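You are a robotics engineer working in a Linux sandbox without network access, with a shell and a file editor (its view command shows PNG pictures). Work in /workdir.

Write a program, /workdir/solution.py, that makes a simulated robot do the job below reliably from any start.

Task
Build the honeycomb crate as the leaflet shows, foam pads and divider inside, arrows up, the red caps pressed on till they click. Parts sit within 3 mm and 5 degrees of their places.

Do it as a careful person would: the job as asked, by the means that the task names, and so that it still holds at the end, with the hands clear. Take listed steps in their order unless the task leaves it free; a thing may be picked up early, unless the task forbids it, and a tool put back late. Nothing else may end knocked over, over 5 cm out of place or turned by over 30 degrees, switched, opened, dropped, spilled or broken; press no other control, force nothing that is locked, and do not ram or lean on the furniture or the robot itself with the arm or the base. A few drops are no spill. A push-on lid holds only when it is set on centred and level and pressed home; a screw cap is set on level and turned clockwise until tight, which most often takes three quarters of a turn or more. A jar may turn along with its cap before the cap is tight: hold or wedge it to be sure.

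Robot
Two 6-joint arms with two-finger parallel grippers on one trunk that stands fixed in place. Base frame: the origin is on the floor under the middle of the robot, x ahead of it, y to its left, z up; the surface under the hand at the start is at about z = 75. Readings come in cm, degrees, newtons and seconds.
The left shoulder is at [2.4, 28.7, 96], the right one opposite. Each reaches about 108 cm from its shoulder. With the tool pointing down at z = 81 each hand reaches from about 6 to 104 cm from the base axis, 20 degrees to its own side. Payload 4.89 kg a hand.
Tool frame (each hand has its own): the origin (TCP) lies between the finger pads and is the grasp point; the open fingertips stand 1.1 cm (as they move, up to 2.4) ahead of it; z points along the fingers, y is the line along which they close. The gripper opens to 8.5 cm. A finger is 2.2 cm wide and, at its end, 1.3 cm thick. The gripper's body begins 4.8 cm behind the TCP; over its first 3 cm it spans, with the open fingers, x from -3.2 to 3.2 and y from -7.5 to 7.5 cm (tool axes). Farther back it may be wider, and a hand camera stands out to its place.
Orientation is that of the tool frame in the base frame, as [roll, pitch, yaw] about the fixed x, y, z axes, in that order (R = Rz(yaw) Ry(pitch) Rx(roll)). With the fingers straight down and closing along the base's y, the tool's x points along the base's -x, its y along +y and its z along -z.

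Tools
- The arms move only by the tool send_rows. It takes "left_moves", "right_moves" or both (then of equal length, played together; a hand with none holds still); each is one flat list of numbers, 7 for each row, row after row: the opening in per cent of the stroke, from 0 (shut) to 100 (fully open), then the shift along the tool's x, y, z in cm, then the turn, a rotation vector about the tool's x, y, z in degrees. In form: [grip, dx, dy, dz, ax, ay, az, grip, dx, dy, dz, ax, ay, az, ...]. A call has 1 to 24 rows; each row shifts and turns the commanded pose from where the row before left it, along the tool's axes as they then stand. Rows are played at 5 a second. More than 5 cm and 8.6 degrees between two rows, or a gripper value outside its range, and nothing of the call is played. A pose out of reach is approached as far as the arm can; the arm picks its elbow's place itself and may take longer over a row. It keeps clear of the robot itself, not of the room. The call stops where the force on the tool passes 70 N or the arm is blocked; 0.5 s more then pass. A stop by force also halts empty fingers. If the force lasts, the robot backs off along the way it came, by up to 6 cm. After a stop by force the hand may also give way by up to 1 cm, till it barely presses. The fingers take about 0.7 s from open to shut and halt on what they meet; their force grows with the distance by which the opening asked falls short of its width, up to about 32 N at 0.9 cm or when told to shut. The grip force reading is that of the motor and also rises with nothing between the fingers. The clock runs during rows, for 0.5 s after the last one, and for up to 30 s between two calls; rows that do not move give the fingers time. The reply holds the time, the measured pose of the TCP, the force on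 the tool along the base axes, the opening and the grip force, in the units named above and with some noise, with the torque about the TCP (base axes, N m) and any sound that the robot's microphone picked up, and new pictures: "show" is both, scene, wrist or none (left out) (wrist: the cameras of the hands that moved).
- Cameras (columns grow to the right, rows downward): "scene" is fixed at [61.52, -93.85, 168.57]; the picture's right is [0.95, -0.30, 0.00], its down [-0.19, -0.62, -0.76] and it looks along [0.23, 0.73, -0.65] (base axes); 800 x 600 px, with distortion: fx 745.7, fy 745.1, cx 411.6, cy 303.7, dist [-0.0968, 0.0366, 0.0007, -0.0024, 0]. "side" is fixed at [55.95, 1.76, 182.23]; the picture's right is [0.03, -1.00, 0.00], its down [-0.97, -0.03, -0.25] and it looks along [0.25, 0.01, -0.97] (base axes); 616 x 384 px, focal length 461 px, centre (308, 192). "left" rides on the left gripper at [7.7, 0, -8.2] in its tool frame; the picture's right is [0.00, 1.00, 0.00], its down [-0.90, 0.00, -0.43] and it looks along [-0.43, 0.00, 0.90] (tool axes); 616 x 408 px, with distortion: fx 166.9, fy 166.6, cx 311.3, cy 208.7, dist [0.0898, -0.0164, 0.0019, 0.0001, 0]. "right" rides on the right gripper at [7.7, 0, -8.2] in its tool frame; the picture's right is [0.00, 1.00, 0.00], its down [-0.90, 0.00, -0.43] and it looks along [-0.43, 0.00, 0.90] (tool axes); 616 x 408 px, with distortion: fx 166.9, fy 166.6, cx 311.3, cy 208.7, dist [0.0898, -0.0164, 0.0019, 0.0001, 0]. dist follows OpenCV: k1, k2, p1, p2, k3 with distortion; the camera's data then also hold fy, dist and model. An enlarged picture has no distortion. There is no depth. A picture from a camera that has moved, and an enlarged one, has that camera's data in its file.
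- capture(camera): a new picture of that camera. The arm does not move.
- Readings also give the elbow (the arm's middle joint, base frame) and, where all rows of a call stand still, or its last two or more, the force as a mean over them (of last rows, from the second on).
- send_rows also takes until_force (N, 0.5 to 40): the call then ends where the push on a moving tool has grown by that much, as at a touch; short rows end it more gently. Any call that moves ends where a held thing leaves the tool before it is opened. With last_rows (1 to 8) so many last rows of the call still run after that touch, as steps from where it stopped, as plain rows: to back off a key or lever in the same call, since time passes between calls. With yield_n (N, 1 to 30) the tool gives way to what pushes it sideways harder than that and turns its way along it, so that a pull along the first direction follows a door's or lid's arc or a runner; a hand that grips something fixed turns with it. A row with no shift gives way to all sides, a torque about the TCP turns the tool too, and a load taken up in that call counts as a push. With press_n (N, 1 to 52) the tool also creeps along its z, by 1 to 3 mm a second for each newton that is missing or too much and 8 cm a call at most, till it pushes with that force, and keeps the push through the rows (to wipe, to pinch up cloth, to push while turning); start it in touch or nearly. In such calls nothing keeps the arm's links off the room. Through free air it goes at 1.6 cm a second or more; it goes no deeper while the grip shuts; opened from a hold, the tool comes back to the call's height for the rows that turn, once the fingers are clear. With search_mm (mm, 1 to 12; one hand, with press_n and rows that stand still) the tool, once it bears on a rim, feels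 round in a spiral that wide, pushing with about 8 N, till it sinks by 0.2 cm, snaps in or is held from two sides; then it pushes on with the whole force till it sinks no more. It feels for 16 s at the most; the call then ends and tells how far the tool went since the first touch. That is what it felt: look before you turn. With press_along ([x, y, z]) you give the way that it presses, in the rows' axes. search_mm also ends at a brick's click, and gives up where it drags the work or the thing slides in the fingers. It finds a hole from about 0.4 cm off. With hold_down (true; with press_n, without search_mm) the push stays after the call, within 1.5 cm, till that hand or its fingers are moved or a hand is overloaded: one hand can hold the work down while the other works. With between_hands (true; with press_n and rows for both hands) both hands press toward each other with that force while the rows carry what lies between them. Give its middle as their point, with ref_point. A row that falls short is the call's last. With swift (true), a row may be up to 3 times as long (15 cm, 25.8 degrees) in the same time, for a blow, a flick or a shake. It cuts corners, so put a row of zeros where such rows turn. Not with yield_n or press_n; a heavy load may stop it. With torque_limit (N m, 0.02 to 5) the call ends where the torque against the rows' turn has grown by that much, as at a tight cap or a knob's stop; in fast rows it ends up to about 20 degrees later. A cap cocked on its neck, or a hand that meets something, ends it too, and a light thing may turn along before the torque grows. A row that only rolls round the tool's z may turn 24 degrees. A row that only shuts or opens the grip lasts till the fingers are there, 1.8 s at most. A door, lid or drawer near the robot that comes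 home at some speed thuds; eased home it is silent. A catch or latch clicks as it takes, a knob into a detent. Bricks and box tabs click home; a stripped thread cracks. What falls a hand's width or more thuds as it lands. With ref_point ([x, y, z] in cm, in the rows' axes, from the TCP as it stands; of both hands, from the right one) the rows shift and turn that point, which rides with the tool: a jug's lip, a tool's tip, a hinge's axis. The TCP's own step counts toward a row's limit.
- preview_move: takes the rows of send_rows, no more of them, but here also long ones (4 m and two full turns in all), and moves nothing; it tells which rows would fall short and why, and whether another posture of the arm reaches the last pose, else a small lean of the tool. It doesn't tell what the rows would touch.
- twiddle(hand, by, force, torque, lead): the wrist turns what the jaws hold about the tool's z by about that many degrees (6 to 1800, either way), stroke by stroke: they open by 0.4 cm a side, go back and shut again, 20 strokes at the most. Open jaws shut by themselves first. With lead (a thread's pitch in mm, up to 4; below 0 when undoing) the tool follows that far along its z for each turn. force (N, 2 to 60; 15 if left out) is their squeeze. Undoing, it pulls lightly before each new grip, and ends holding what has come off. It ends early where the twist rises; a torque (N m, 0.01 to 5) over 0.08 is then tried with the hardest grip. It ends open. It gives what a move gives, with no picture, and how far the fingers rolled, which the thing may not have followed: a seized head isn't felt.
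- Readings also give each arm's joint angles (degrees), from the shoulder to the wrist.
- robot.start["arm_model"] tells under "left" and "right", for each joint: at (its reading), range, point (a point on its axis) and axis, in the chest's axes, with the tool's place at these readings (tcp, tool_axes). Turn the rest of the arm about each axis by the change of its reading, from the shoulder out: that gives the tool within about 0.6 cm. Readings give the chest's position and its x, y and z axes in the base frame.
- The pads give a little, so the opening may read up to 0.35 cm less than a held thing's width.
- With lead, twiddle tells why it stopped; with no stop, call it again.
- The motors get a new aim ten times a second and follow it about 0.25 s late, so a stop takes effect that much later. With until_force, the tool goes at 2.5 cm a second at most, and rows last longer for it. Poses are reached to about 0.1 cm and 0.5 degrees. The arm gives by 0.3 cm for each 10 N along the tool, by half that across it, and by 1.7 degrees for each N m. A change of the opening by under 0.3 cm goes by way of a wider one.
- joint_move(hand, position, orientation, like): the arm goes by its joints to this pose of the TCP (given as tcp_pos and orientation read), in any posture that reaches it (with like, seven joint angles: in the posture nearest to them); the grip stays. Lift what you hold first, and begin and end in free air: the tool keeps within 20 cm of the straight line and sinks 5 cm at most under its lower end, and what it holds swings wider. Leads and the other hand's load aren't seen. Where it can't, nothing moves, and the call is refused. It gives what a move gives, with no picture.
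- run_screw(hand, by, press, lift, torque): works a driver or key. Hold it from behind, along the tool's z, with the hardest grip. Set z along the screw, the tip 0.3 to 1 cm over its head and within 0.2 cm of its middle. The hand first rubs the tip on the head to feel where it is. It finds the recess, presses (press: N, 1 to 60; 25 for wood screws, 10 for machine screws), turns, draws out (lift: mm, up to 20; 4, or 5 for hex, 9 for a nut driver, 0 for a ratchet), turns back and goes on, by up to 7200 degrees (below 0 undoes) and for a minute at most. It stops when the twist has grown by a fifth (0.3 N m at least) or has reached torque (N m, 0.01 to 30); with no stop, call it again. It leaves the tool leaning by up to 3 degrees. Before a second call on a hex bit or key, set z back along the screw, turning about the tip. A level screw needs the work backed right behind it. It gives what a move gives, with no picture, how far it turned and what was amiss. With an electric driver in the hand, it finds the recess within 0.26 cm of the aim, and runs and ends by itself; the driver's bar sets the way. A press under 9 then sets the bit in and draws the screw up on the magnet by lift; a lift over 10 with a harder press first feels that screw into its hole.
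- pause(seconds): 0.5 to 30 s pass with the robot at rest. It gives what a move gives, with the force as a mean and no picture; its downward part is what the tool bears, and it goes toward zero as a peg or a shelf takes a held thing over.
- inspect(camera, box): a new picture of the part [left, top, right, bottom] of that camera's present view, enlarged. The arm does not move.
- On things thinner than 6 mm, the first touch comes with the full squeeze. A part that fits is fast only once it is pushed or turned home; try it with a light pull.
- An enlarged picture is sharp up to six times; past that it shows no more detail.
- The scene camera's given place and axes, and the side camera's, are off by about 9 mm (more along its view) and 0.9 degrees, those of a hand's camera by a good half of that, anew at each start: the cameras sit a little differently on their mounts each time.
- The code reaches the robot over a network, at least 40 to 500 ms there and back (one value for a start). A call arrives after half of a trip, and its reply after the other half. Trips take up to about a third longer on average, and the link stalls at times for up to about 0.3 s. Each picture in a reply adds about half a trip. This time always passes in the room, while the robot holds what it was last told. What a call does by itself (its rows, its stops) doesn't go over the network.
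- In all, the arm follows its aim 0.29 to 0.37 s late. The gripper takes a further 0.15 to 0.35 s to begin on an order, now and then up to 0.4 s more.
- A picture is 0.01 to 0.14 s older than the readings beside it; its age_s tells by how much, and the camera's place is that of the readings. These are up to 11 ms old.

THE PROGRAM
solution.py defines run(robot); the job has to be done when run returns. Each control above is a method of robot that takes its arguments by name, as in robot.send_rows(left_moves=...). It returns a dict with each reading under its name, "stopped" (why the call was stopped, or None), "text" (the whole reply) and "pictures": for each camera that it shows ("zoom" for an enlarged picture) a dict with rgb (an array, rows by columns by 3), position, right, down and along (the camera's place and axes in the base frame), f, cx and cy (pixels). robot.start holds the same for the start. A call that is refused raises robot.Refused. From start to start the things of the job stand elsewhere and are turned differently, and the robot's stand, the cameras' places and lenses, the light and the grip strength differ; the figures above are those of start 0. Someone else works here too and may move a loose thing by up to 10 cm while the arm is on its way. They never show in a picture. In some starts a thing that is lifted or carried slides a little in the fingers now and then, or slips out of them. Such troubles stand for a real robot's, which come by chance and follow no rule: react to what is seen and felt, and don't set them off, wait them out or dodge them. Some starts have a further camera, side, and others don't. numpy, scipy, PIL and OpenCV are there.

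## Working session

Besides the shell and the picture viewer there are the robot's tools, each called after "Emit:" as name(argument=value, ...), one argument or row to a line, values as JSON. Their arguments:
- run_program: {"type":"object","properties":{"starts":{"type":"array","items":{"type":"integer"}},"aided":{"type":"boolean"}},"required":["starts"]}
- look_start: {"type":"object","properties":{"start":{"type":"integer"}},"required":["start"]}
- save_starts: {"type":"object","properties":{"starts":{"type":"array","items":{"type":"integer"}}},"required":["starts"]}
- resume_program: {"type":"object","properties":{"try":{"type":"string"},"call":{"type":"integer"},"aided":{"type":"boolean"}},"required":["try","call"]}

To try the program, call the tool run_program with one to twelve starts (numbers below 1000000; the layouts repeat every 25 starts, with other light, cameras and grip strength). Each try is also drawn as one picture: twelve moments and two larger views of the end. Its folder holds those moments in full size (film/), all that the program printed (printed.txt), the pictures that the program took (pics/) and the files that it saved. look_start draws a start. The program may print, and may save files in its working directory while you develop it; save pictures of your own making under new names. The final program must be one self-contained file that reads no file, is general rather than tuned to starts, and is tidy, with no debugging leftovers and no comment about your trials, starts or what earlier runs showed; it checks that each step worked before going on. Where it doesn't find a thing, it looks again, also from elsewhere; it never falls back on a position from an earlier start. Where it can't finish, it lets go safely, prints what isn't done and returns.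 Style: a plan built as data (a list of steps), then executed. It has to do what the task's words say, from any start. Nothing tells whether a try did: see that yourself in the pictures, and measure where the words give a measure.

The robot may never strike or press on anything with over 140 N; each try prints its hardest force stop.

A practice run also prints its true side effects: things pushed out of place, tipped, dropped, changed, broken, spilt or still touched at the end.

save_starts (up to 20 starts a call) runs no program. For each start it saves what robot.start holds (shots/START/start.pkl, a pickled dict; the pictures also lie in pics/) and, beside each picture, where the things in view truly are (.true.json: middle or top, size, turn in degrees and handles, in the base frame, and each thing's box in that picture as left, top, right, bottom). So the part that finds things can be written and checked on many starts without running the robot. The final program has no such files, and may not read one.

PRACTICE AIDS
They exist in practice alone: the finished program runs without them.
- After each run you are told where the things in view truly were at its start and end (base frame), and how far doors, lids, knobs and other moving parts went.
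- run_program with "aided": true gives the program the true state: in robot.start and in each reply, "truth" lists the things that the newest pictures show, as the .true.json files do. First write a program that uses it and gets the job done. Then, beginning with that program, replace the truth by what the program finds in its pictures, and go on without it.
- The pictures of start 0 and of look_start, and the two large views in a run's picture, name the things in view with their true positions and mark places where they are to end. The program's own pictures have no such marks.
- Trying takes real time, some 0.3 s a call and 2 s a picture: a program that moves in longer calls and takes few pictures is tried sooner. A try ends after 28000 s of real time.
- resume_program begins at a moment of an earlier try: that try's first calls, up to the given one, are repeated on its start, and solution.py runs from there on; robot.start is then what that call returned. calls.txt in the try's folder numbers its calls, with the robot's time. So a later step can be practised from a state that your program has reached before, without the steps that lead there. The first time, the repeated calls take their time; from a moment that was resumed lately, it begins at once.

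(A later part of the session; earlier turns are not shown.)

View /tmp/m.png

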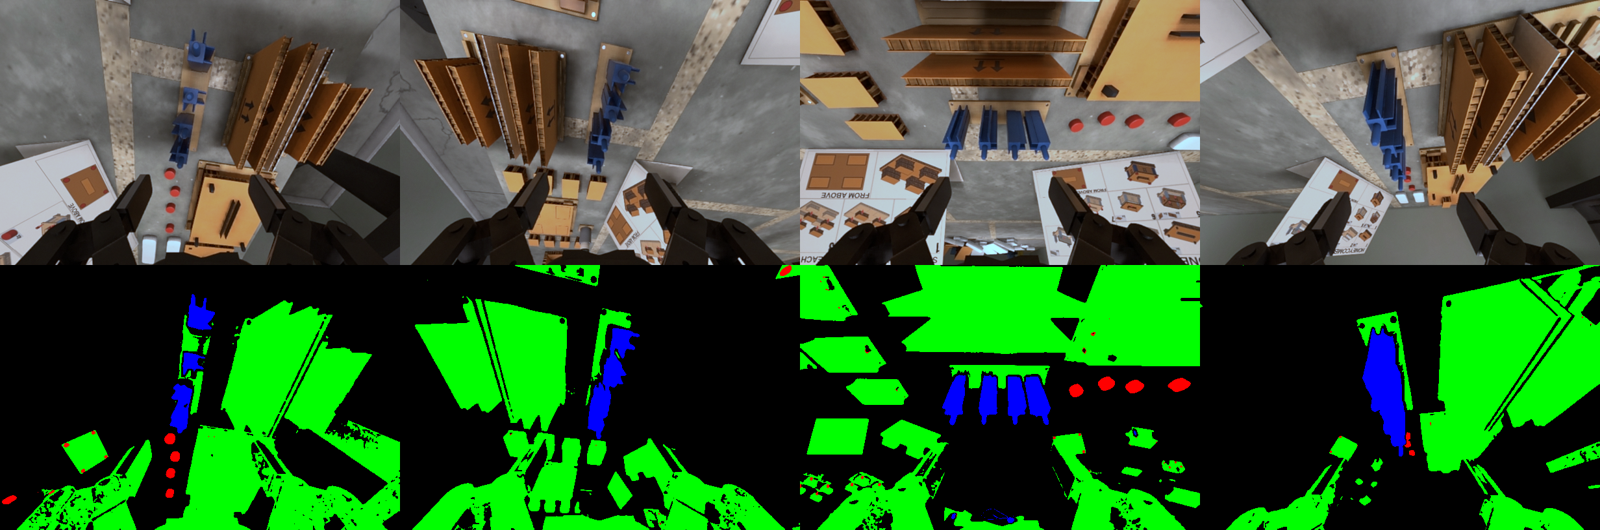

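Emit:
run_program(
  starts=[350,359,360,361,362,363,364,365,366,367,368,369],
)

```text
start 350: the program ran to its end; ended at 1128 s after 598 calls; force stops 0; side effects: none; picture: runs/064_start350/film.png
truly, at the start (base frame, cm): corner post middle [90.5, -16.0, 82.1], turned -90.0 degrees; corner post middle [90.5, -20.0, 82.1], turned 0.0 degrees; corner post middle [89.5, -25.0, 82.1], turned 90.0 degrees; corner post middle [89.5, -31.0, 82.1], turned 180.0 degrees; short wall middle [66.4, -24.5, 80.8], turned -90.0 degrees; short wall middle [69.7, -24.5, 80.8], turned -90.0 degrees; white divider middle [73.0, -24.5, 80.0], turned -90.0 degrees; long wall middle [76.3, -24.5, 80.8], turned -90.0 degrees; long wall middle [79.6, -24.5, 80.8], turned -90.0 degrees; foam pad middle [89.0, 31.0, 76.0], turned -90.0 degrees; foam pad middle [97.9, 31.8, 76.0], turned -91.0 degrees; crate lid middle [75.2, 37.7, 77.2], turned -89.0 degrees; corner cap middle [91.2, 17.8, 75.9], turned -25.0 degrees; corner cap middle [91.8, 8.1, 75.9], turned -12.0 degrees; corner cap middle [91.0, 1.1, 75.9], turned 27.0 degrees; corner cap middle [93.0, -4.8, 75.9], turned 6.0 degrees
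truly, at the end (base frame, cm): corner post middle [81.8, 14.1, 86.6], turned 178.0 degrees; corner post middle [68.5, -5.8, 86.6], turned 0.0 degrees; corner post middle [81.7, -5.8, 86.6], turned 90.0 degrees; corner post middle [68.5, 14.1, 86.6], turned -90.0 degrees; short wall middle [75.1, -6.4, 85.3], turned 0.0 degrees; short wall middle [75.1, 14.7, 85.3], turned -180.0 degrees; white divider middle [75.1, 4.2, 84.5], turned -90.0 degrees; long wall middle [67.9, 4.1, 85.3], turned -90.0 degrees; long wall middle [82.3, 4.1, 85.3], turned -90.0 degrees; foam pad middle [78.9, 4.1, 81.3], turned -90.0 degrees; foam pad middle [71.3, 4.2, 81.3], turned -90.0 degrees; crate lid middle [75.1, 4.0, 92.5], turned -90.0 degrees; corner cap middle [67.9, 14.6, 92.7], turned -30.0 degrees; corner cap middle [82.3, -6.4, 92.7], turned 24.0 degrees; corner cap middle [82.3, 14.6, 92.7], turned 77.0 degrees; corner cap middle [67.9, -6.4, 92.7], turned 19.0 degrees
the fingers did not get hold of the cap; trying again
The crate is built.

start 359: the program ran to its end; ended at 1180 s after 561 calls; force stops 0; side effects: none; picture: runs/064_start359/film.png
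truly, at the start (base frame, cm): corner post middle [90.5, -16.0, 82.1], turned -90.0 degrees; corner post middle [90.5, -20.0, 82.1], turned 0.0 degrees; corner post middle [89.5, -25.0, 82.1], turned 90.0 degrees; corner post middle [89.5, -31.0, 82.1], turned 180.0 degrees; short wall middle [66.4, -24.5, 80.8], turned -90.0 degrees; short wall middle [69.7, -24.5, 80.8], turned -90.0 degrees; white divider middle [73.0, -24.5, 80.0], turned -90.0 degrees; long wall middle [76.3, -24.5, 80.8], turned -90.0 degrees; long wall middle [79.6, -24.5, 80.8], turned -90.0 degrees; foam pad middle [87.8, 31.2, 76.0], turned -98.0 degrees; foam pad middle [96.5, 29.1, 76.0], turned -96.0 degrees; crate lid middle [73.0, 36.2, 77.2], turned -92.0 degrees; corner cap middle [92.8, 12.0, 75.9], turned 15.0 degrees; corner cap middle [90.0, 6.0, 75.9], turned -1.0 degrees; corner cap middle [95.5, 0.8, 75.9], turned 18.0 degrees; corner cap middle [96.6, -4.6, 75.9], turned 11.0 degrees
truly, at the end (base frame, cm): corner post middle [81.7, 14.1, 86.6], turned 180.0 degrees; corner post middle [68.4, -5.9, 86.6], turned 1.0 degrees; corner post middle [81.8, -5.8, 86.6], turned 87.0 degrees; corner post middle [68.4, 14.1, 86.6], turned -90.0 degrees; short wall middle [75.0, -6.4, 85.3], turned -180.0 degrees; short wall middle [75.1, 14.6, 85.3], turned 180.0 degrees; white divider middle [75.1, 4.2, 84.5], turned -90.0 degrees; long wall middle [67.9, 4.0, 85.3], turned -90.0 degrees; long wall middle [82.3, 4.1, 85.3], turned -90.0 degrees; foam pad middle [78.9, 4.1, 81.3], turned -91.0 degrees; foam pad middle [71.5, 4.1, 81.3], turned -90.0 degrees; crate lid middle [75.0, 4.0, 92.5], turned -90.0 degrees; corner cap middle [82.3, 14.6, 92.7], turned 10.0 degrees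; corner cap middle [67.9, 14.6, 92.7], turned -13.0 degrees; corner cap middle [82.3, -6.4, 92.7], turned 14.0 degrees; corner cap middle [67.9, -6.4, 92.7], turned 56.0 degrees
The crate is built.

start 360: the program ran to its end; ended at 1063 s after 538 calls; force stops 0; side effects: none; picture: runs/064_start360/film.png
truly, at the start (base frame, cm): corner post middle [90.5, -16.0, 82.1], turned -90.0 degrees; corner post middle [90.5, -20.0, 82.1], turned 0.0 degrees; corner post middle [89.5, -25.0, 82.1], turned 90.0 degrees; corner post middle [89.5, -31.0, 82.1], turned 180.0 degrees; short wall middle [66.4, -24.5, 80.8], turned -90.0 degrees; short wall middle [69.7, -24.5, 80.8], turned -90.0 degrees; white divider middle [73.0, -24.5, 80.0], turned -90.0 degrees; long wall middle [76.3, -24.5, 80.8], turned -90.0 degrees; long wall middle [79.6, -24.5, 80.8], turned -90.0 degrees; foam pad middle [88.7, 28.0, 76.0], turned -87.0 degrees; foam pad middle [97.0, 36.5, 76.0], turned -100.0 degrees; crate lid middle [73.5, 38.2, 77.2], turned -88.0 degrees; corner cap middle [92.2, 13.0, 75.9], turned -3.0 degrees; corner cap middle [95.6, 7.7, 75.9], turned -4.0 degrees; corner cap middle [91.6, 0.3, 75.9], turned -12.0 degrees; corner cap middle [97.9, -1.9, 75.9], turned -5.0 degrees
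truly, at the end (base frame, cm): corner post middle [81.9, -5.9, 86.6], turned 89.0 degrees; corner post middle [68.6, -5.9, 86.6], turned 0.0 degrees; corner post middle [81.9, 14.0, 86.6], turned 179.0 degrees; corner post middle [68.6, 14.0, 86.6], turned -89.0 degrees; short wall middle [75.2, -6.4, 85.3], turned -180.0 degrees; short wall middle [75.2, 14.6, 85.3], turned 0.0 degrees; white divider middle [75.3, 4.2, 84.5], turned -90.0 degrees; long wall middle [68.1, 4.1, 85.3], turned -90.0 degrees; long wall middle [82.4, 4.1, 85.3], turned -90.0 degrees; foam pad middle [79.0, 4.0, 81.3], turned -89.0 degrees; foam pad middle [71.5, 4.1, 81.3], turned -89.0 degrees; crate lid middle [75.3, 4.0, 92.5], turned -90.0 degrees; corner cap middle [68.0, 14.6, 92.7], turned -10.0 degrees; corner cap middle [82.4, 14.6, 92.7], turned -20.0 degrees; corner cap middle [82.4, -6.4, 92.7], turned -46.0 degrees; corner cap middle [68.0, -6.4, 92.7], turned -4.0 degrees
The crate is built.

start 361: the program ran to its end; ended at 1348 s after 623 calls; force stops 0; side effects: none; picture: runs/064_start361/film.png
truly, at the start (base frame, cm): corner post middle [90.5, -16.0, 82.1], turned -90.0 degrees; corner post middle [90.5, -20.0, 82.1], turned 0.0 degrees; corner post middle [89.5, -25.0, 82.1], turned 90.0 degrees; corner post middle [89.5, -31.0, 82.1], turned 180.0 degrees; short wall middle [66.4, -24.5, 80.8], turned -90.0 degrees; short wall middle [69.7, -24.5, 80.8], turned -90.0 degrees; white divider middle [73.0, -24.5, 80.0], turned -90.0 degrees; long wall middle [76.3, -24.5, 80.8], turned -90.0 degrees; long wall middle [79.6, -24.5, 80.8], turned -90.0 degrees; foam pad middle [90.3, 28.9, 76.0], turned -89.0 degrees; foam pad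 middle [98.8, 26.1, 76.0], turned -96.0 degrees; crate lid middle [75.4, 36.1, 77.2], turned -90.0 degrees; corner cap middle [96.5, 2.1, 75.9], turned 8.0 degrees; corner cap middle [92.1, 11.6, 75.9], turned 14.0 degrees; corner cap middle [90.5, 2.5, 75.9], turned 20.0 degrees; corner cap middle [89.4, -5.9, 75.9], turned -6.0 degrees
truly, at the end (base frame, cm): corner post middle [81.8, -6.0, 86.6], turned 90.0 degrees; corner post middle [68.4, -6.0, 86.6], turned -1.0 degrees; corner post middle [81.7, 13.9, 86.6], turned -180.0 degrees; corner post middle [68.5, 14.0, 86.6], turned -90.0 degrees; short wall middle [75.1, -6.6, 85.3], turned 0.0 degrees; short wall middle [75.1, 14.5, 85.3], turned 180.0 degrees; white divider middle [75.1, 3.9, 84.5], turned -90.0 degrees; long wall middle [67.9, 4.0, 85.3], turned -90.0 degrees; long wall middle [82.3, 4.0, 85.3], turned -90.0 degrees; foam pad middle [78.8, 3.9, 81.3], turned -91.0 degrees; foam pad middle [71.4, 4.0, 81.3], turned -91.0 degrees; crate lid middle [75.1, 3.9, 92.5], turned -90.0 degrees; corner cap middle [67.9, -6.5, 92.7], turned 33.0 degrees; corner cap middle [82.3, 14.4, 92.7], turned 8.0 degrees; corner cap middle [67.9, 14.5, 92.7], turned 10.0 degrees; corner cap middle [82.3, -6.6, 92.7], turned -4.0 degrees
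the fingers did not get hold of the short wall; trying again
The crate is built.

start 362: the program ran to its end; ended at 1246 s after 613 calls; force stops 0; side effects: none; picture: runs/064_start362/film.png
truly, at the start (base frame, cm): corner post middle [90.5, -16.0, 82.1], turned -90.0 degrees; corner post middle [90.5, -20.0, 82.1], turned 0.0 degrees; corner post middle [89.5, -25.0, 82.1], turned 90.0 degrees; corner post middle [89.5, -31.0, 82.1], turned 180.0 degrees; short wall middle [66.4, -24.5, 80.8], turned -90.0 degrees; short wall middle [69.7, -24.5, 80.8], turned -90.0 degrees; white divider middle [73.0, -24.5, 80.0], turned -90.0 degrees; long wall middle [76.3, -24.5, 80.8], turned -90.0 degrees; long wall middle [79.6, -24.5, 80.8], turned -90.0 degrees; foam pad middle [89.9, 28.5, 76.0], turned -89.0 degrees; foam pad middle [102.8, 30.4, 76.0], turned -62.0 degrees; crate lid middle [73.5, 37.3, 77.2], turned -80.0 degrees; corner cap middle [91.4, 17.0, 75.9], turned 10.0 degrees; corner cap middle [89.8, 5.7, 75.9], turned -7.0 degrees; corner cap middle [89.9, 0.3, 75.9], turned -5.0 degrees; corner cap middle [90.7, -8.6, 75.9], turned -3.0 degrees
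truly, at the end (base frame, cm): corner post middle [81.9, 14.0, 86.6], turned -180.0 degrees; corner post middle [68.6, -5.9, 86.6], turned 1.0 degrees; corner post middle [81.8, -5.9, 86.6], turned 89.0 degrees; corner post middle [68.5, 14.0, 86.6], turned -90.0 degrees; short wall middle [75.2, -6.4, 85.3], turned 180.0 degrees; short wall middle [75.2, 14.6, 85.3], turned 180.0 degrees; white divider middle [75.2, 4.0, 84.5], turned -90.0 degrees; long wall middle [68.0, 4.1, 85.3], turned -90.0 degrees; long wall middle [82.4, 4.0, 85.3], turned -90.0 degrees; foam pad middle [79.0, 4.0, 81.3], turned -90.0 degrees; foam pad middle [71.5, 4.1, 81.3], turned -89.0 degrees; crate lid middle [75.2, 4.0, 92.5], turned -90.0 degrees; corner cap middle [68.0, 14.6, 92.7], turned -1.0 degrees; corner cap middle [82.4, 14.5, 92.7], turned -24.0 degrees; corner cap middle [82.4, -6.4, 92.7], turned -19.0 degrees; corner cap middle [68.0, -6.4, 92.7], turned 0.0 degrees
the long wall is not where it was; trying again
the long wall is not where it was; trying again
The crate is built.

start 363: the program ran to its end; ended at 1200 s after 562 calls; force stops 0; side effects: none; picture: runs/064_start363/film.png
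truly, at the start (base frame, cm): corner post middle [90.5, -16.0, 82.1], turned -90.0 degrees; corner post middle [90.5, -20.0, 82.1], turned 0.0 degrees; corner post middle [89.5, -25.0, 82.1], turned 90.0 degrees; corner post middle [89.5, -31.0, 82.1], turned 180.0 degrees; short wall middle [66.4, -24.5, 80.8], turned -90.0 degrees; short wall middle [69.7, -24.5, 80.8], turned -90.0 degrees; white divider middle [73.0, -24.5, 80.0], turned -90.0 degrees; long wall middle [76.3, -24.5, 80.8], turned -90.0 degrees; long wall middle [79.6, -24.5, 80.8], turned -90.0 degrees; foam pad middle [89.2, 31.7, 76.0], turned -94.0 degrees; foam pad middle [96.4, 31.5, 76.0], turned -92.0 degrees; crate lid middle [74.9, 36.1, 77.2], turned -92.0 degrees; corner cap middle [96.8, 2.5, 75.9], turned 3.0 degrees; corner cap middle [91.4, 12.6, 75.9], turned -21.0 degrees; corner cap middle [89.9, 7.2, 75.9], turned -17.0 degrees; corner cap middle [93.9, -6.7, 75.9], turned -2.0 degrees
truly, at the end (base frame, cm): corner post middle [81.8, -6.0, 86.6], turned 91.0 degrees; corner post middle [68.5, -6.1, 86.6], turned -3.0 degrees; corner post middle [81.8, 13.9, 86.6], turned -180.0 degrees; corner post middle [68.4, 13.9, 86.6], turned -90.0 degrees; short wall middle [75.1, -6.6, 85.3], turned -180.0 degrees; short wall middle [75.1, 14.4, 85.3], turned 0.0 degrees; white divider middle [75.1, 4.0, 84.5], turned -90.0 degrees; long wall middle [67.9, 4.0, 85.3], turned -90.0 degrees; long wall middle [82.3, 3.9, 85.3], turned -90.0 degrees; foam pad middle [78.8, 3.9, 81.3], turned -90.0 degrees; foam pad middle [71.4, 3.9, 81.3], turned -90.0 degrees; crate lid middle [75.1, 4.0, 92.5], turned -90.0 degrees; corner cap middle [67.9, -6.6, 92.7], turned 28.0 degrees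; corner cap middle [82.3, 14.4, 92.7], turned -27.0 degrees; corner cap middle [67.9, 14.5, 92.7], turned -28.0 degrees; corner cap middle [82.3, -6.6, 92.7], turned 1.0 degrees
The crate is built.

start 364: the program ran to its end; ended at 1204 s after 590 calls; force stops 0; side effects: none; picture: runs/064_start364/film.png
truly, at the start (base frame, cm): corner post middle [90.5, -16.0, 82.1], turned -90.0 degrees; corner post middle [90.5, -20.0, 82.1], turned 0.0 degrees; corner post middle [89.5, -25.0, 82.1], turned 90.0 degrees; corner post middle [89.5, -31.0, 82.1], turned 180.0 degrees; short wall middle [66.4, -24.5, 80.8], turned -90.0 degrees; short wall middle [69.7, -24.5, 80.8], turned -90.0 degrees; white divider middle [73.0, -24.5, 80.0], turned -90.0 degrees; long wall middle [76.3, -24.5, 80.8], turned -90.0 degrees; long wall middle [79.6, -24.5, 80.8], turned -90.0 degrees; foam pad middle [89.2, 31.0, 76.0], turned -89.0 degrees; foam pad middle [97.5, 28.5, 76.0], turned -88.0 degrees; crate lid middle [73.6, 38.1, 77.2], turned -101.0 degrees; corner cap middle [90.5, 14.8, 75.9], turned 1.0 degrees; corner cap middle [92.7, 9.8, 75.9], turned -15.0 degrees; corner cap middle [90.1, 2.6, 75.9], turned -2.0 degrees; corner cap middle [96.1, 0.4, 75.9], turned -23.0 degrees
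truly, at the end (base frame, cm): corner post middle [81.9, 14.0, 86.6], turned -180.0 degrees; corner post middle [68.6, -5.9, 86.6], turned 0.0 degrees; corner post middle [81.9, -5.9, 86.6], turned 90.0 degrees; corner post middle [68.5, 14.0, 86.6], turned -90.0 degrees; short wall middle [75.3, -6.4, 85.3], turned -180.0 degrees; short wall middle [75.2, 14.6, 85.3], turned 0.0 degrees; white divider middle [75.2, 4.1, 84.5], turned -90.0 degrees; long wall middle [68.0, 4.1, 85.3], turned -90.0 degrees; long wall middle [82.4, 4.1, 85.3], turned -90.0 degrees; foam pad middle [78.9, 4.1, 81.3], turned -89.0 degrees; foam pad middle [71.4, 4.0, 81.3], turned -89.0 degrees; crate lid middle [75.2, 4.1, 92.5], turned -90.0 degrees; corner cap middle [68.0, 14.5, 92.7], turned -17.0 degrees; corner cap middle [82.4, 14.6, 92.7], turned -20.0 degrees; corner cap middle [68.0, -6.5, 92.7], turned -12.0 degrees; corner cap middle [82.5, -6.4, 92.7], turned -24.0 degrees
the cap is not where it was; trying again
the long wall slipped out of the fingers; trying again
The crate is built.

start 365: the program ran to its end; ended at 1493 s after 679 calls; force stops 0; side effects: none; picture: runs/064_start365/film.png
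truly, at the start (base frame, cm): corner post middle [90.5, -16.0, 82.1], turned -90.0 degrees; corner post middle [90.5, -20.0, 82.1], turned 0.0 degrees; corner post middle [89.5, -25.0, 82.1], turned 90.0 degrees; corner post middle [89.5, -31.0, 82.1], turned 180.0 degrees; short wall middle [66.4, -24.5, 80.8], turned -90.0 degrees; short wall middle [69.7, -24.5, 80.8], turned -90.0 degrees; white divider middle [73.0, -24.5, 80.0], turned -90.0 degrees; long wall middle [76.3, -24.5, 80.8], turned -90.0 degrees; long wall middle [79.6, -24.5, 80.8], turned -90.0 degrees; foam pad middle [89.3, 28.2, 76.0], turned -87.0 degrees; foam pad middle [96.6, 29.1, 76.0], turned -91.0 degrees; crate lid middle [73.7, 36.8, 77.2], turned -82.0 degrees; corner cap middle [94.3, 16.3, 75.9], turned -9.0 degrees; corner cap middle [90.8, 11.2, 75.9], turned 4.0 degrees; corner cap middle [90.0, -0.6, 75.9], turned 0.0 degrees; corner cap middle [96.8, -0.3, 75.9], turned 33.0 degrees
truly, at the end (base frame, cm): corner post middle [81.9, 14.0, 86.6], turned 179.0 degrees; corner post middle [68.7, -6.0, 86.6], turned 0.0 degrees; corner post middle [82.0, -5.9, 86.6], turned 90.0 degrees; corner post middle [68.6, 13.9, 86.6], turned -90.0 degrees; short wall middle [75.3, -6.5, 85.3], turned 0.0 degrees; short wall middle [75.3, 14.5, 85.3], turned -180.0 degrees; white divider middle [75.3, 4.0, 84.5], turned -90.0 degrees; long wall middle [68.1, 4.0, 85.3], turned -90.0 degrees; long wall middle [82.5, 4.0, 85.3], turned -90.0 degrees; foam pad middle [79.0, 3.9, 81.3], turned -90.0 degrees; foam pad middle [71.7, 4.0, 81.3], turned -90.0 degrees; crate lid middle [75.3, 4.0, 92.5], turned -90.0 degrees; corner cap middle [68.1, 14.5, 92.7], turned -20.0 degrees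; corner cap middle [82.5, 14.5, 92.7], turned -11.0 degrees; corner cap middle [68.1, -6.5, 92.7], turned 9.0 degrees; corner cap middle [82.5, -6.5, 92.7], turned 78.0 degrees
the cap is not where it was; trying again
the cap slipped out of the fingers; trying again
the cap is not where it was left; trying again
The crate is built.

start 366: the program ran to its end; ended at 1198 s after 591 calls; force stops 0; side effects: none; picture: runs/064_start366/film.png
truly, at the start (base frame, cm): corner post middle [90.5, -16.0, 82.1], turned -90.0 degrees; corner post middle [90.5, -20.0, 82.1], turned 0.0 degrees; corner post middle [89.5, -25.0, 82.1], turned 90.0 degrees; corner post middle [89.5, -31.0, 82.1], turned 180.0 degrees; short wall middle [66.4, -24.5, 80.8], turned -90.0 degrees; short wall middle [69.7, -24.5, 80.8], turned -90.0 degrees; white divider middle [73.0, -24.5, 80.0], turned -90.0 degrees; long wall middle [76.3, -24.5, 80.8], turned -90.0 degrees; long wall middle [79.6, -24.5, 80.8], turned -90.0 degrees; foam pad middle [88.8, 32.0, 76.0], turned -83.0 degrees; foam pad middle [97.0, 31.0, 76.0], turned -90.0 degrees; crate lid middle [72.1, 34.1, 77.2], turned -90.0 degrees; corner cap middle [90.1, 12.0, 75.9], turned 20.0 degrees; corner cap middle [95.9, 5.9, 75.9], turned -19.0 degrees; corner cap middle [91.6, -0.5, 75.9], turned -2.0 degrees; corner cap middle [91.3, -6.3, 75.9], turned -15.0 degrees
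truly, at the end (base frame, cm): corner post middle [81.9, 14.0, 86.6], turned 180.0 degrees; corner post middle [68.5, -5.9, 86.6], turned 0.0 degrees; corner post middle [81.8, -5.9, 86.6], turned 90.0 degrees; corner post middle [68.6, 14.0, 86.6], turned -91.0 degrees; short wall middle [75.2, -6.4, 85.3], turned 0.0 degrees; short wall middle [75.2, 14.6, 85.3], turned 0.0 degrees; white divider middle [75.2, 4.0, 84.5], turned -90.0 degrees; long wall middle [68.0, 4.1, 85.3], turned -90.0 degrees; long wall middle [82.4, 4.0, 85.3], turned -90.0 degrees; foam pad middle [78.9, 4.1, 81.3], turned -90.0 degrees; foam pad middle [71.6, 4.0, 81.3], turned -90.0 degrees; crate lid middle [75.2, 4.0, 92.5], turned -90.0 degrees; corner cap middle [82.4, 14.5, 92.7], turned 15.0 degrees; corner cap middle [68.1, 14.6, 92.7], turned -31.0 degrees; corner cap middle [82.4, -6.5, 92.7], turned -12.0 degrees; corner cap middle [68.0, -6.4, 92.7], turned -16.0 degrees
The crate is built.

start 367: the program ran to its end; ended at 1069 s after 533 calls; force stops 0; side effects: none; picture: runs/064_start367/film.png
truly, at the start (base frame, cm): corner post middle [90.5, -16.0, 82.1], turned -90.0 degrees; corner post middle [90.5, -20.0, 82.1], turned 0.0 degrees; corner post middle [89.5, -25.0, 82.1], turned 90.0 degrees; corner post middle [89.5, -31.0, 82.1], turned 180.0 degrees; short wall middle [66.4, -24.5, 80.8], turned -90.0 degrees; short wall middle [69.7, -24.5, 80.8], turned -90.0 degrees; white divider middle [73.0, -24.5, 80.0], turned -90.0 degrees; long wall middle [76.3, -24.5, 80.8], turned -90.0 degrees; long wall middle [79.6, -24.5, 80.8], turned -90.0 degrees; foam pad middle [89.2, 28.9, 76.0], turned -97.0 degrees; foam pad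 middle [97.8, 31.8, 76.0], turned -100.0 degrees; crate lid middle [73.6, 34.3, 77.2], turned -85.0 degrees; corner cap middle [92.0, 14.1, 75.9], turned -1.0 degrees; corner cap middle [93.8, 7.5, 75.9], turned -25.0 degrees; corner cap middle [93.4, 1.6, 75.9], turned 24.0 degrees; corner cap middle [90.1, -4.8, 75.9], turned -26.0 degrees
truly, at the end (base frame, cm): corner post middle [81.7, 14.0, 86.6], turned -180.0 degrees; corner post middle [68.5, -6.0, 86.6], turned 0.0 degrees; corner post middle [81.9, -5.9, 86.6], turned 90.0 degrees; corner post middle [68.5, 13.9, 86.6], turned -90.0 degrees; short wall middle [75.1, -6.5, 85.3], turned 0.0 degrees; short wall middle [75.1, 14.5, 85.3], turned -180.0 degrees; white divider middle [75.1, 4.0, 84.5], turned -90.0 degrees; long wall middle [67.9, 4.0, 85.3], turned -90.0 degrees; long wall middle [82.3, 4.1, 85.3], turned -90.0 degrees; foam pad middle [78.8, 4.0, 81.3], turned -90.0 degrees; foam pad middle [71.3, 4.0, 81.3], turned -90.0 degrees; crate lid middle [75.2, 4.0, 92.5], turned -90.0 degrees; corner cap middle [67.9, 14.5, 92.7], turned -8.0 degrees; corner cap middle [82.3, 14.6, 92.7], turned -41.0 degrees; corner cap middle [82.4, -6.4, 92.7], turned -11.0 degrees; corner cap middle [68.0, -6.5, 92.7], turned -26.0 degrees
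The crate is built.

start 368: the program ran to its end; ended at 1185 s after 535 calls; force stops 0; side effects: none; picture: runs/064_start368/film.png
truly, at the start (base frame, cm): corner post middle [90.5, -16.0, 82.1], turned -90.0 degrees; corner post middle [90.5, -20.0, 82.1], turned 0.0 degrees; corner post middle [89.5, -25.0, 82.1], turned 90.0 degrees; corner post middle [89.5, -31.0, 82.1], turned 180.0 degrees; short wall middle [66.4, -24.5, 80.8], turned -90.0 degrees; short wall middle [69.7, -24.5, 80.8], turned -90.0 degrees; white divider middle [73.0, -24.5, 80.0], turned -90.0 degrees; long wall middle [76.3, -24.5, 80.8], turned -90.0 degrees; long wall middle [79.6, -24.5, 80.8], turned -90.0 degrees; foam pad middle [87.9, 28.0, 76.0], turned -77.0 degrees; foam pad middle [97.7, 28.9, 76.0], turned -86.0 degrees; crate lid middle [72.8, 34.4, 77.2], turned -91.0 degrees; corner cap middle [89.8, 16.3, 75.9], turned 3.0 degrees; corner cap middle [90.1, 10.1, 75.9], turned 25.0 degrees; corner cap middle [92.3, 0.5, 75.9], turned 0.0 degrees; corner cap middle [89.9, -5.7, 75.9], turned -16.0 degrees
truly, at the end (base frame, cm): corner post middle [81.8, 14.0, 86.6], turned 180.0 degrees; corner post middle [68.4, -5.9, 86.6], turned 1.0 degrees; corner post middle [81.7, -5.9, 86.6], turned 91.0 degrees; corner post middle [68.5, 14.0, 86.6], turned -90.0 degrees; short wall middle [75.1, -6.5, 85.3], turned 180.0 degrees; short wall middle [75.1, 14.5, 85.3], turned 180.0 degrees; white divider middle [75.1, 4.0, 84.5], turned -90.0 degrees; long wall middle [67.9, 4.1, 85.3], turned -90.0 degrees; long wall middle [82.3, 4.1, 85.3], turned -90.0 degrees; foam pad middle [78.8, 4.1, 81.3], turned -91.0 degrees; foam pad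 middle [71.4, 4.1, 81.3], turned -90.0 degrees; crate lid middle [75.1, 4.0, 92.5], turned -90.0 degrees; corner cap middle [82.3, 14.5, 92.7], turned -5.0 degrees; corner cap middle [67.9, 14.5, 92.7], turned 11.0 degrees; corner cap middle [67.9, -6.5, 92.7], turned 27.0 degrees; corner cap middle [82.3, -6.5, 92.7], turned -15.0 degrees
The crate is built.

start 369: the program ran to its end; ended at 1116 s after 575 calls; force stops 0; side effects: none; picture: runs/064_start369/film.png
truly, at the start (base frame, cm): corner post middle [90.5, -16.0, 82.1], turned -90.0 degrees; corner post middle [90.5, -20.0, 82.1], turned 0.0 degrees; corner post middle [89.5, -25.0, 82.1], turned 90.0 degrees; corner post middle [89.5, -31.0, 82.1], turned 180.0 degrees; short wall middle [66.4, -24.5, 80.8], turned -90.0 degrees; short wall middle [69.7, -24.5, 80.8], turned -90.0 degrees; white divider middle [73.0, -24.5, 80.0], turned -90.0 degrees; long wall middle [76.3, -24.5, 80.8], turned -90.0 degrees; long wall middle [79.6, -24.5, 80.8], turned -90.0 degrees; foam pad middle [89.5, 31.0, 76.0], turned -82.0 degrees; foam pad middle [97.7, 31.9, 76.0], turned -89.0 degrees; crate lid middle [74.3, 35.2, 77.2], turned -92.0 degrees; corner cap middle [92.8, 16.8, 75.9], turned -39.0 degrees; corner cap middle [95.5, 11.1, 75.9], turned -13.0 degrees; corner cap middle [93.3, 5.6, 75.9], turned -3.0 degrees; corner cap middle [98.7, 5.0, 75.9], turned -6.0 degrees
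truly, at the end (base frame, cm): corner post middle [81.8, 14.0, 86.6], turned -180.0 degrees; corner post middle [68.6, -6.0, 86.6], turned -1.0 degrees; corner post middle [82.0, -5.9, 86.6], turned 90.0 degrees; corner post middle [68.5, 14.0, 86.6], turned -89.0 degrees; short wall middle [75.3, -6.5, 85.3], turned 0.0 degrees; short wall middle [75.2, 14.6, 85.3], turned 0.0 degrees; white divider middle [75.3, 4.0, 84.5], turned -90.0 degrees; long wall middle [68.1, 4.0, 85.3], turned -90.0 degrees; long wall middle [82.4, 4.1, 85.3], turned -90.0 degrees; foam pad middle [78.9, 4.0, 81.3], turned -89.0 degrees; foam pad middle [71.5, 4.1, 81.3], turned -90.0 degrees; crate lid middle [75.2, 4.0, 92.5], turned -90.0 degrees; corner cap middle [68.0, 14.5, 92.7], turned -46.0 degrees; corner cap middle [68.1, -6.5, 92.7], turned 8.0 degrees; corner cap middle [82.4, 14.6, 92.7], turned -16.0 degrees; corner cap middle [82.5, -6.4, 92.7], turned 21.0 degrees
the post slipped out of the fingers; trying again
The crate is built.
```

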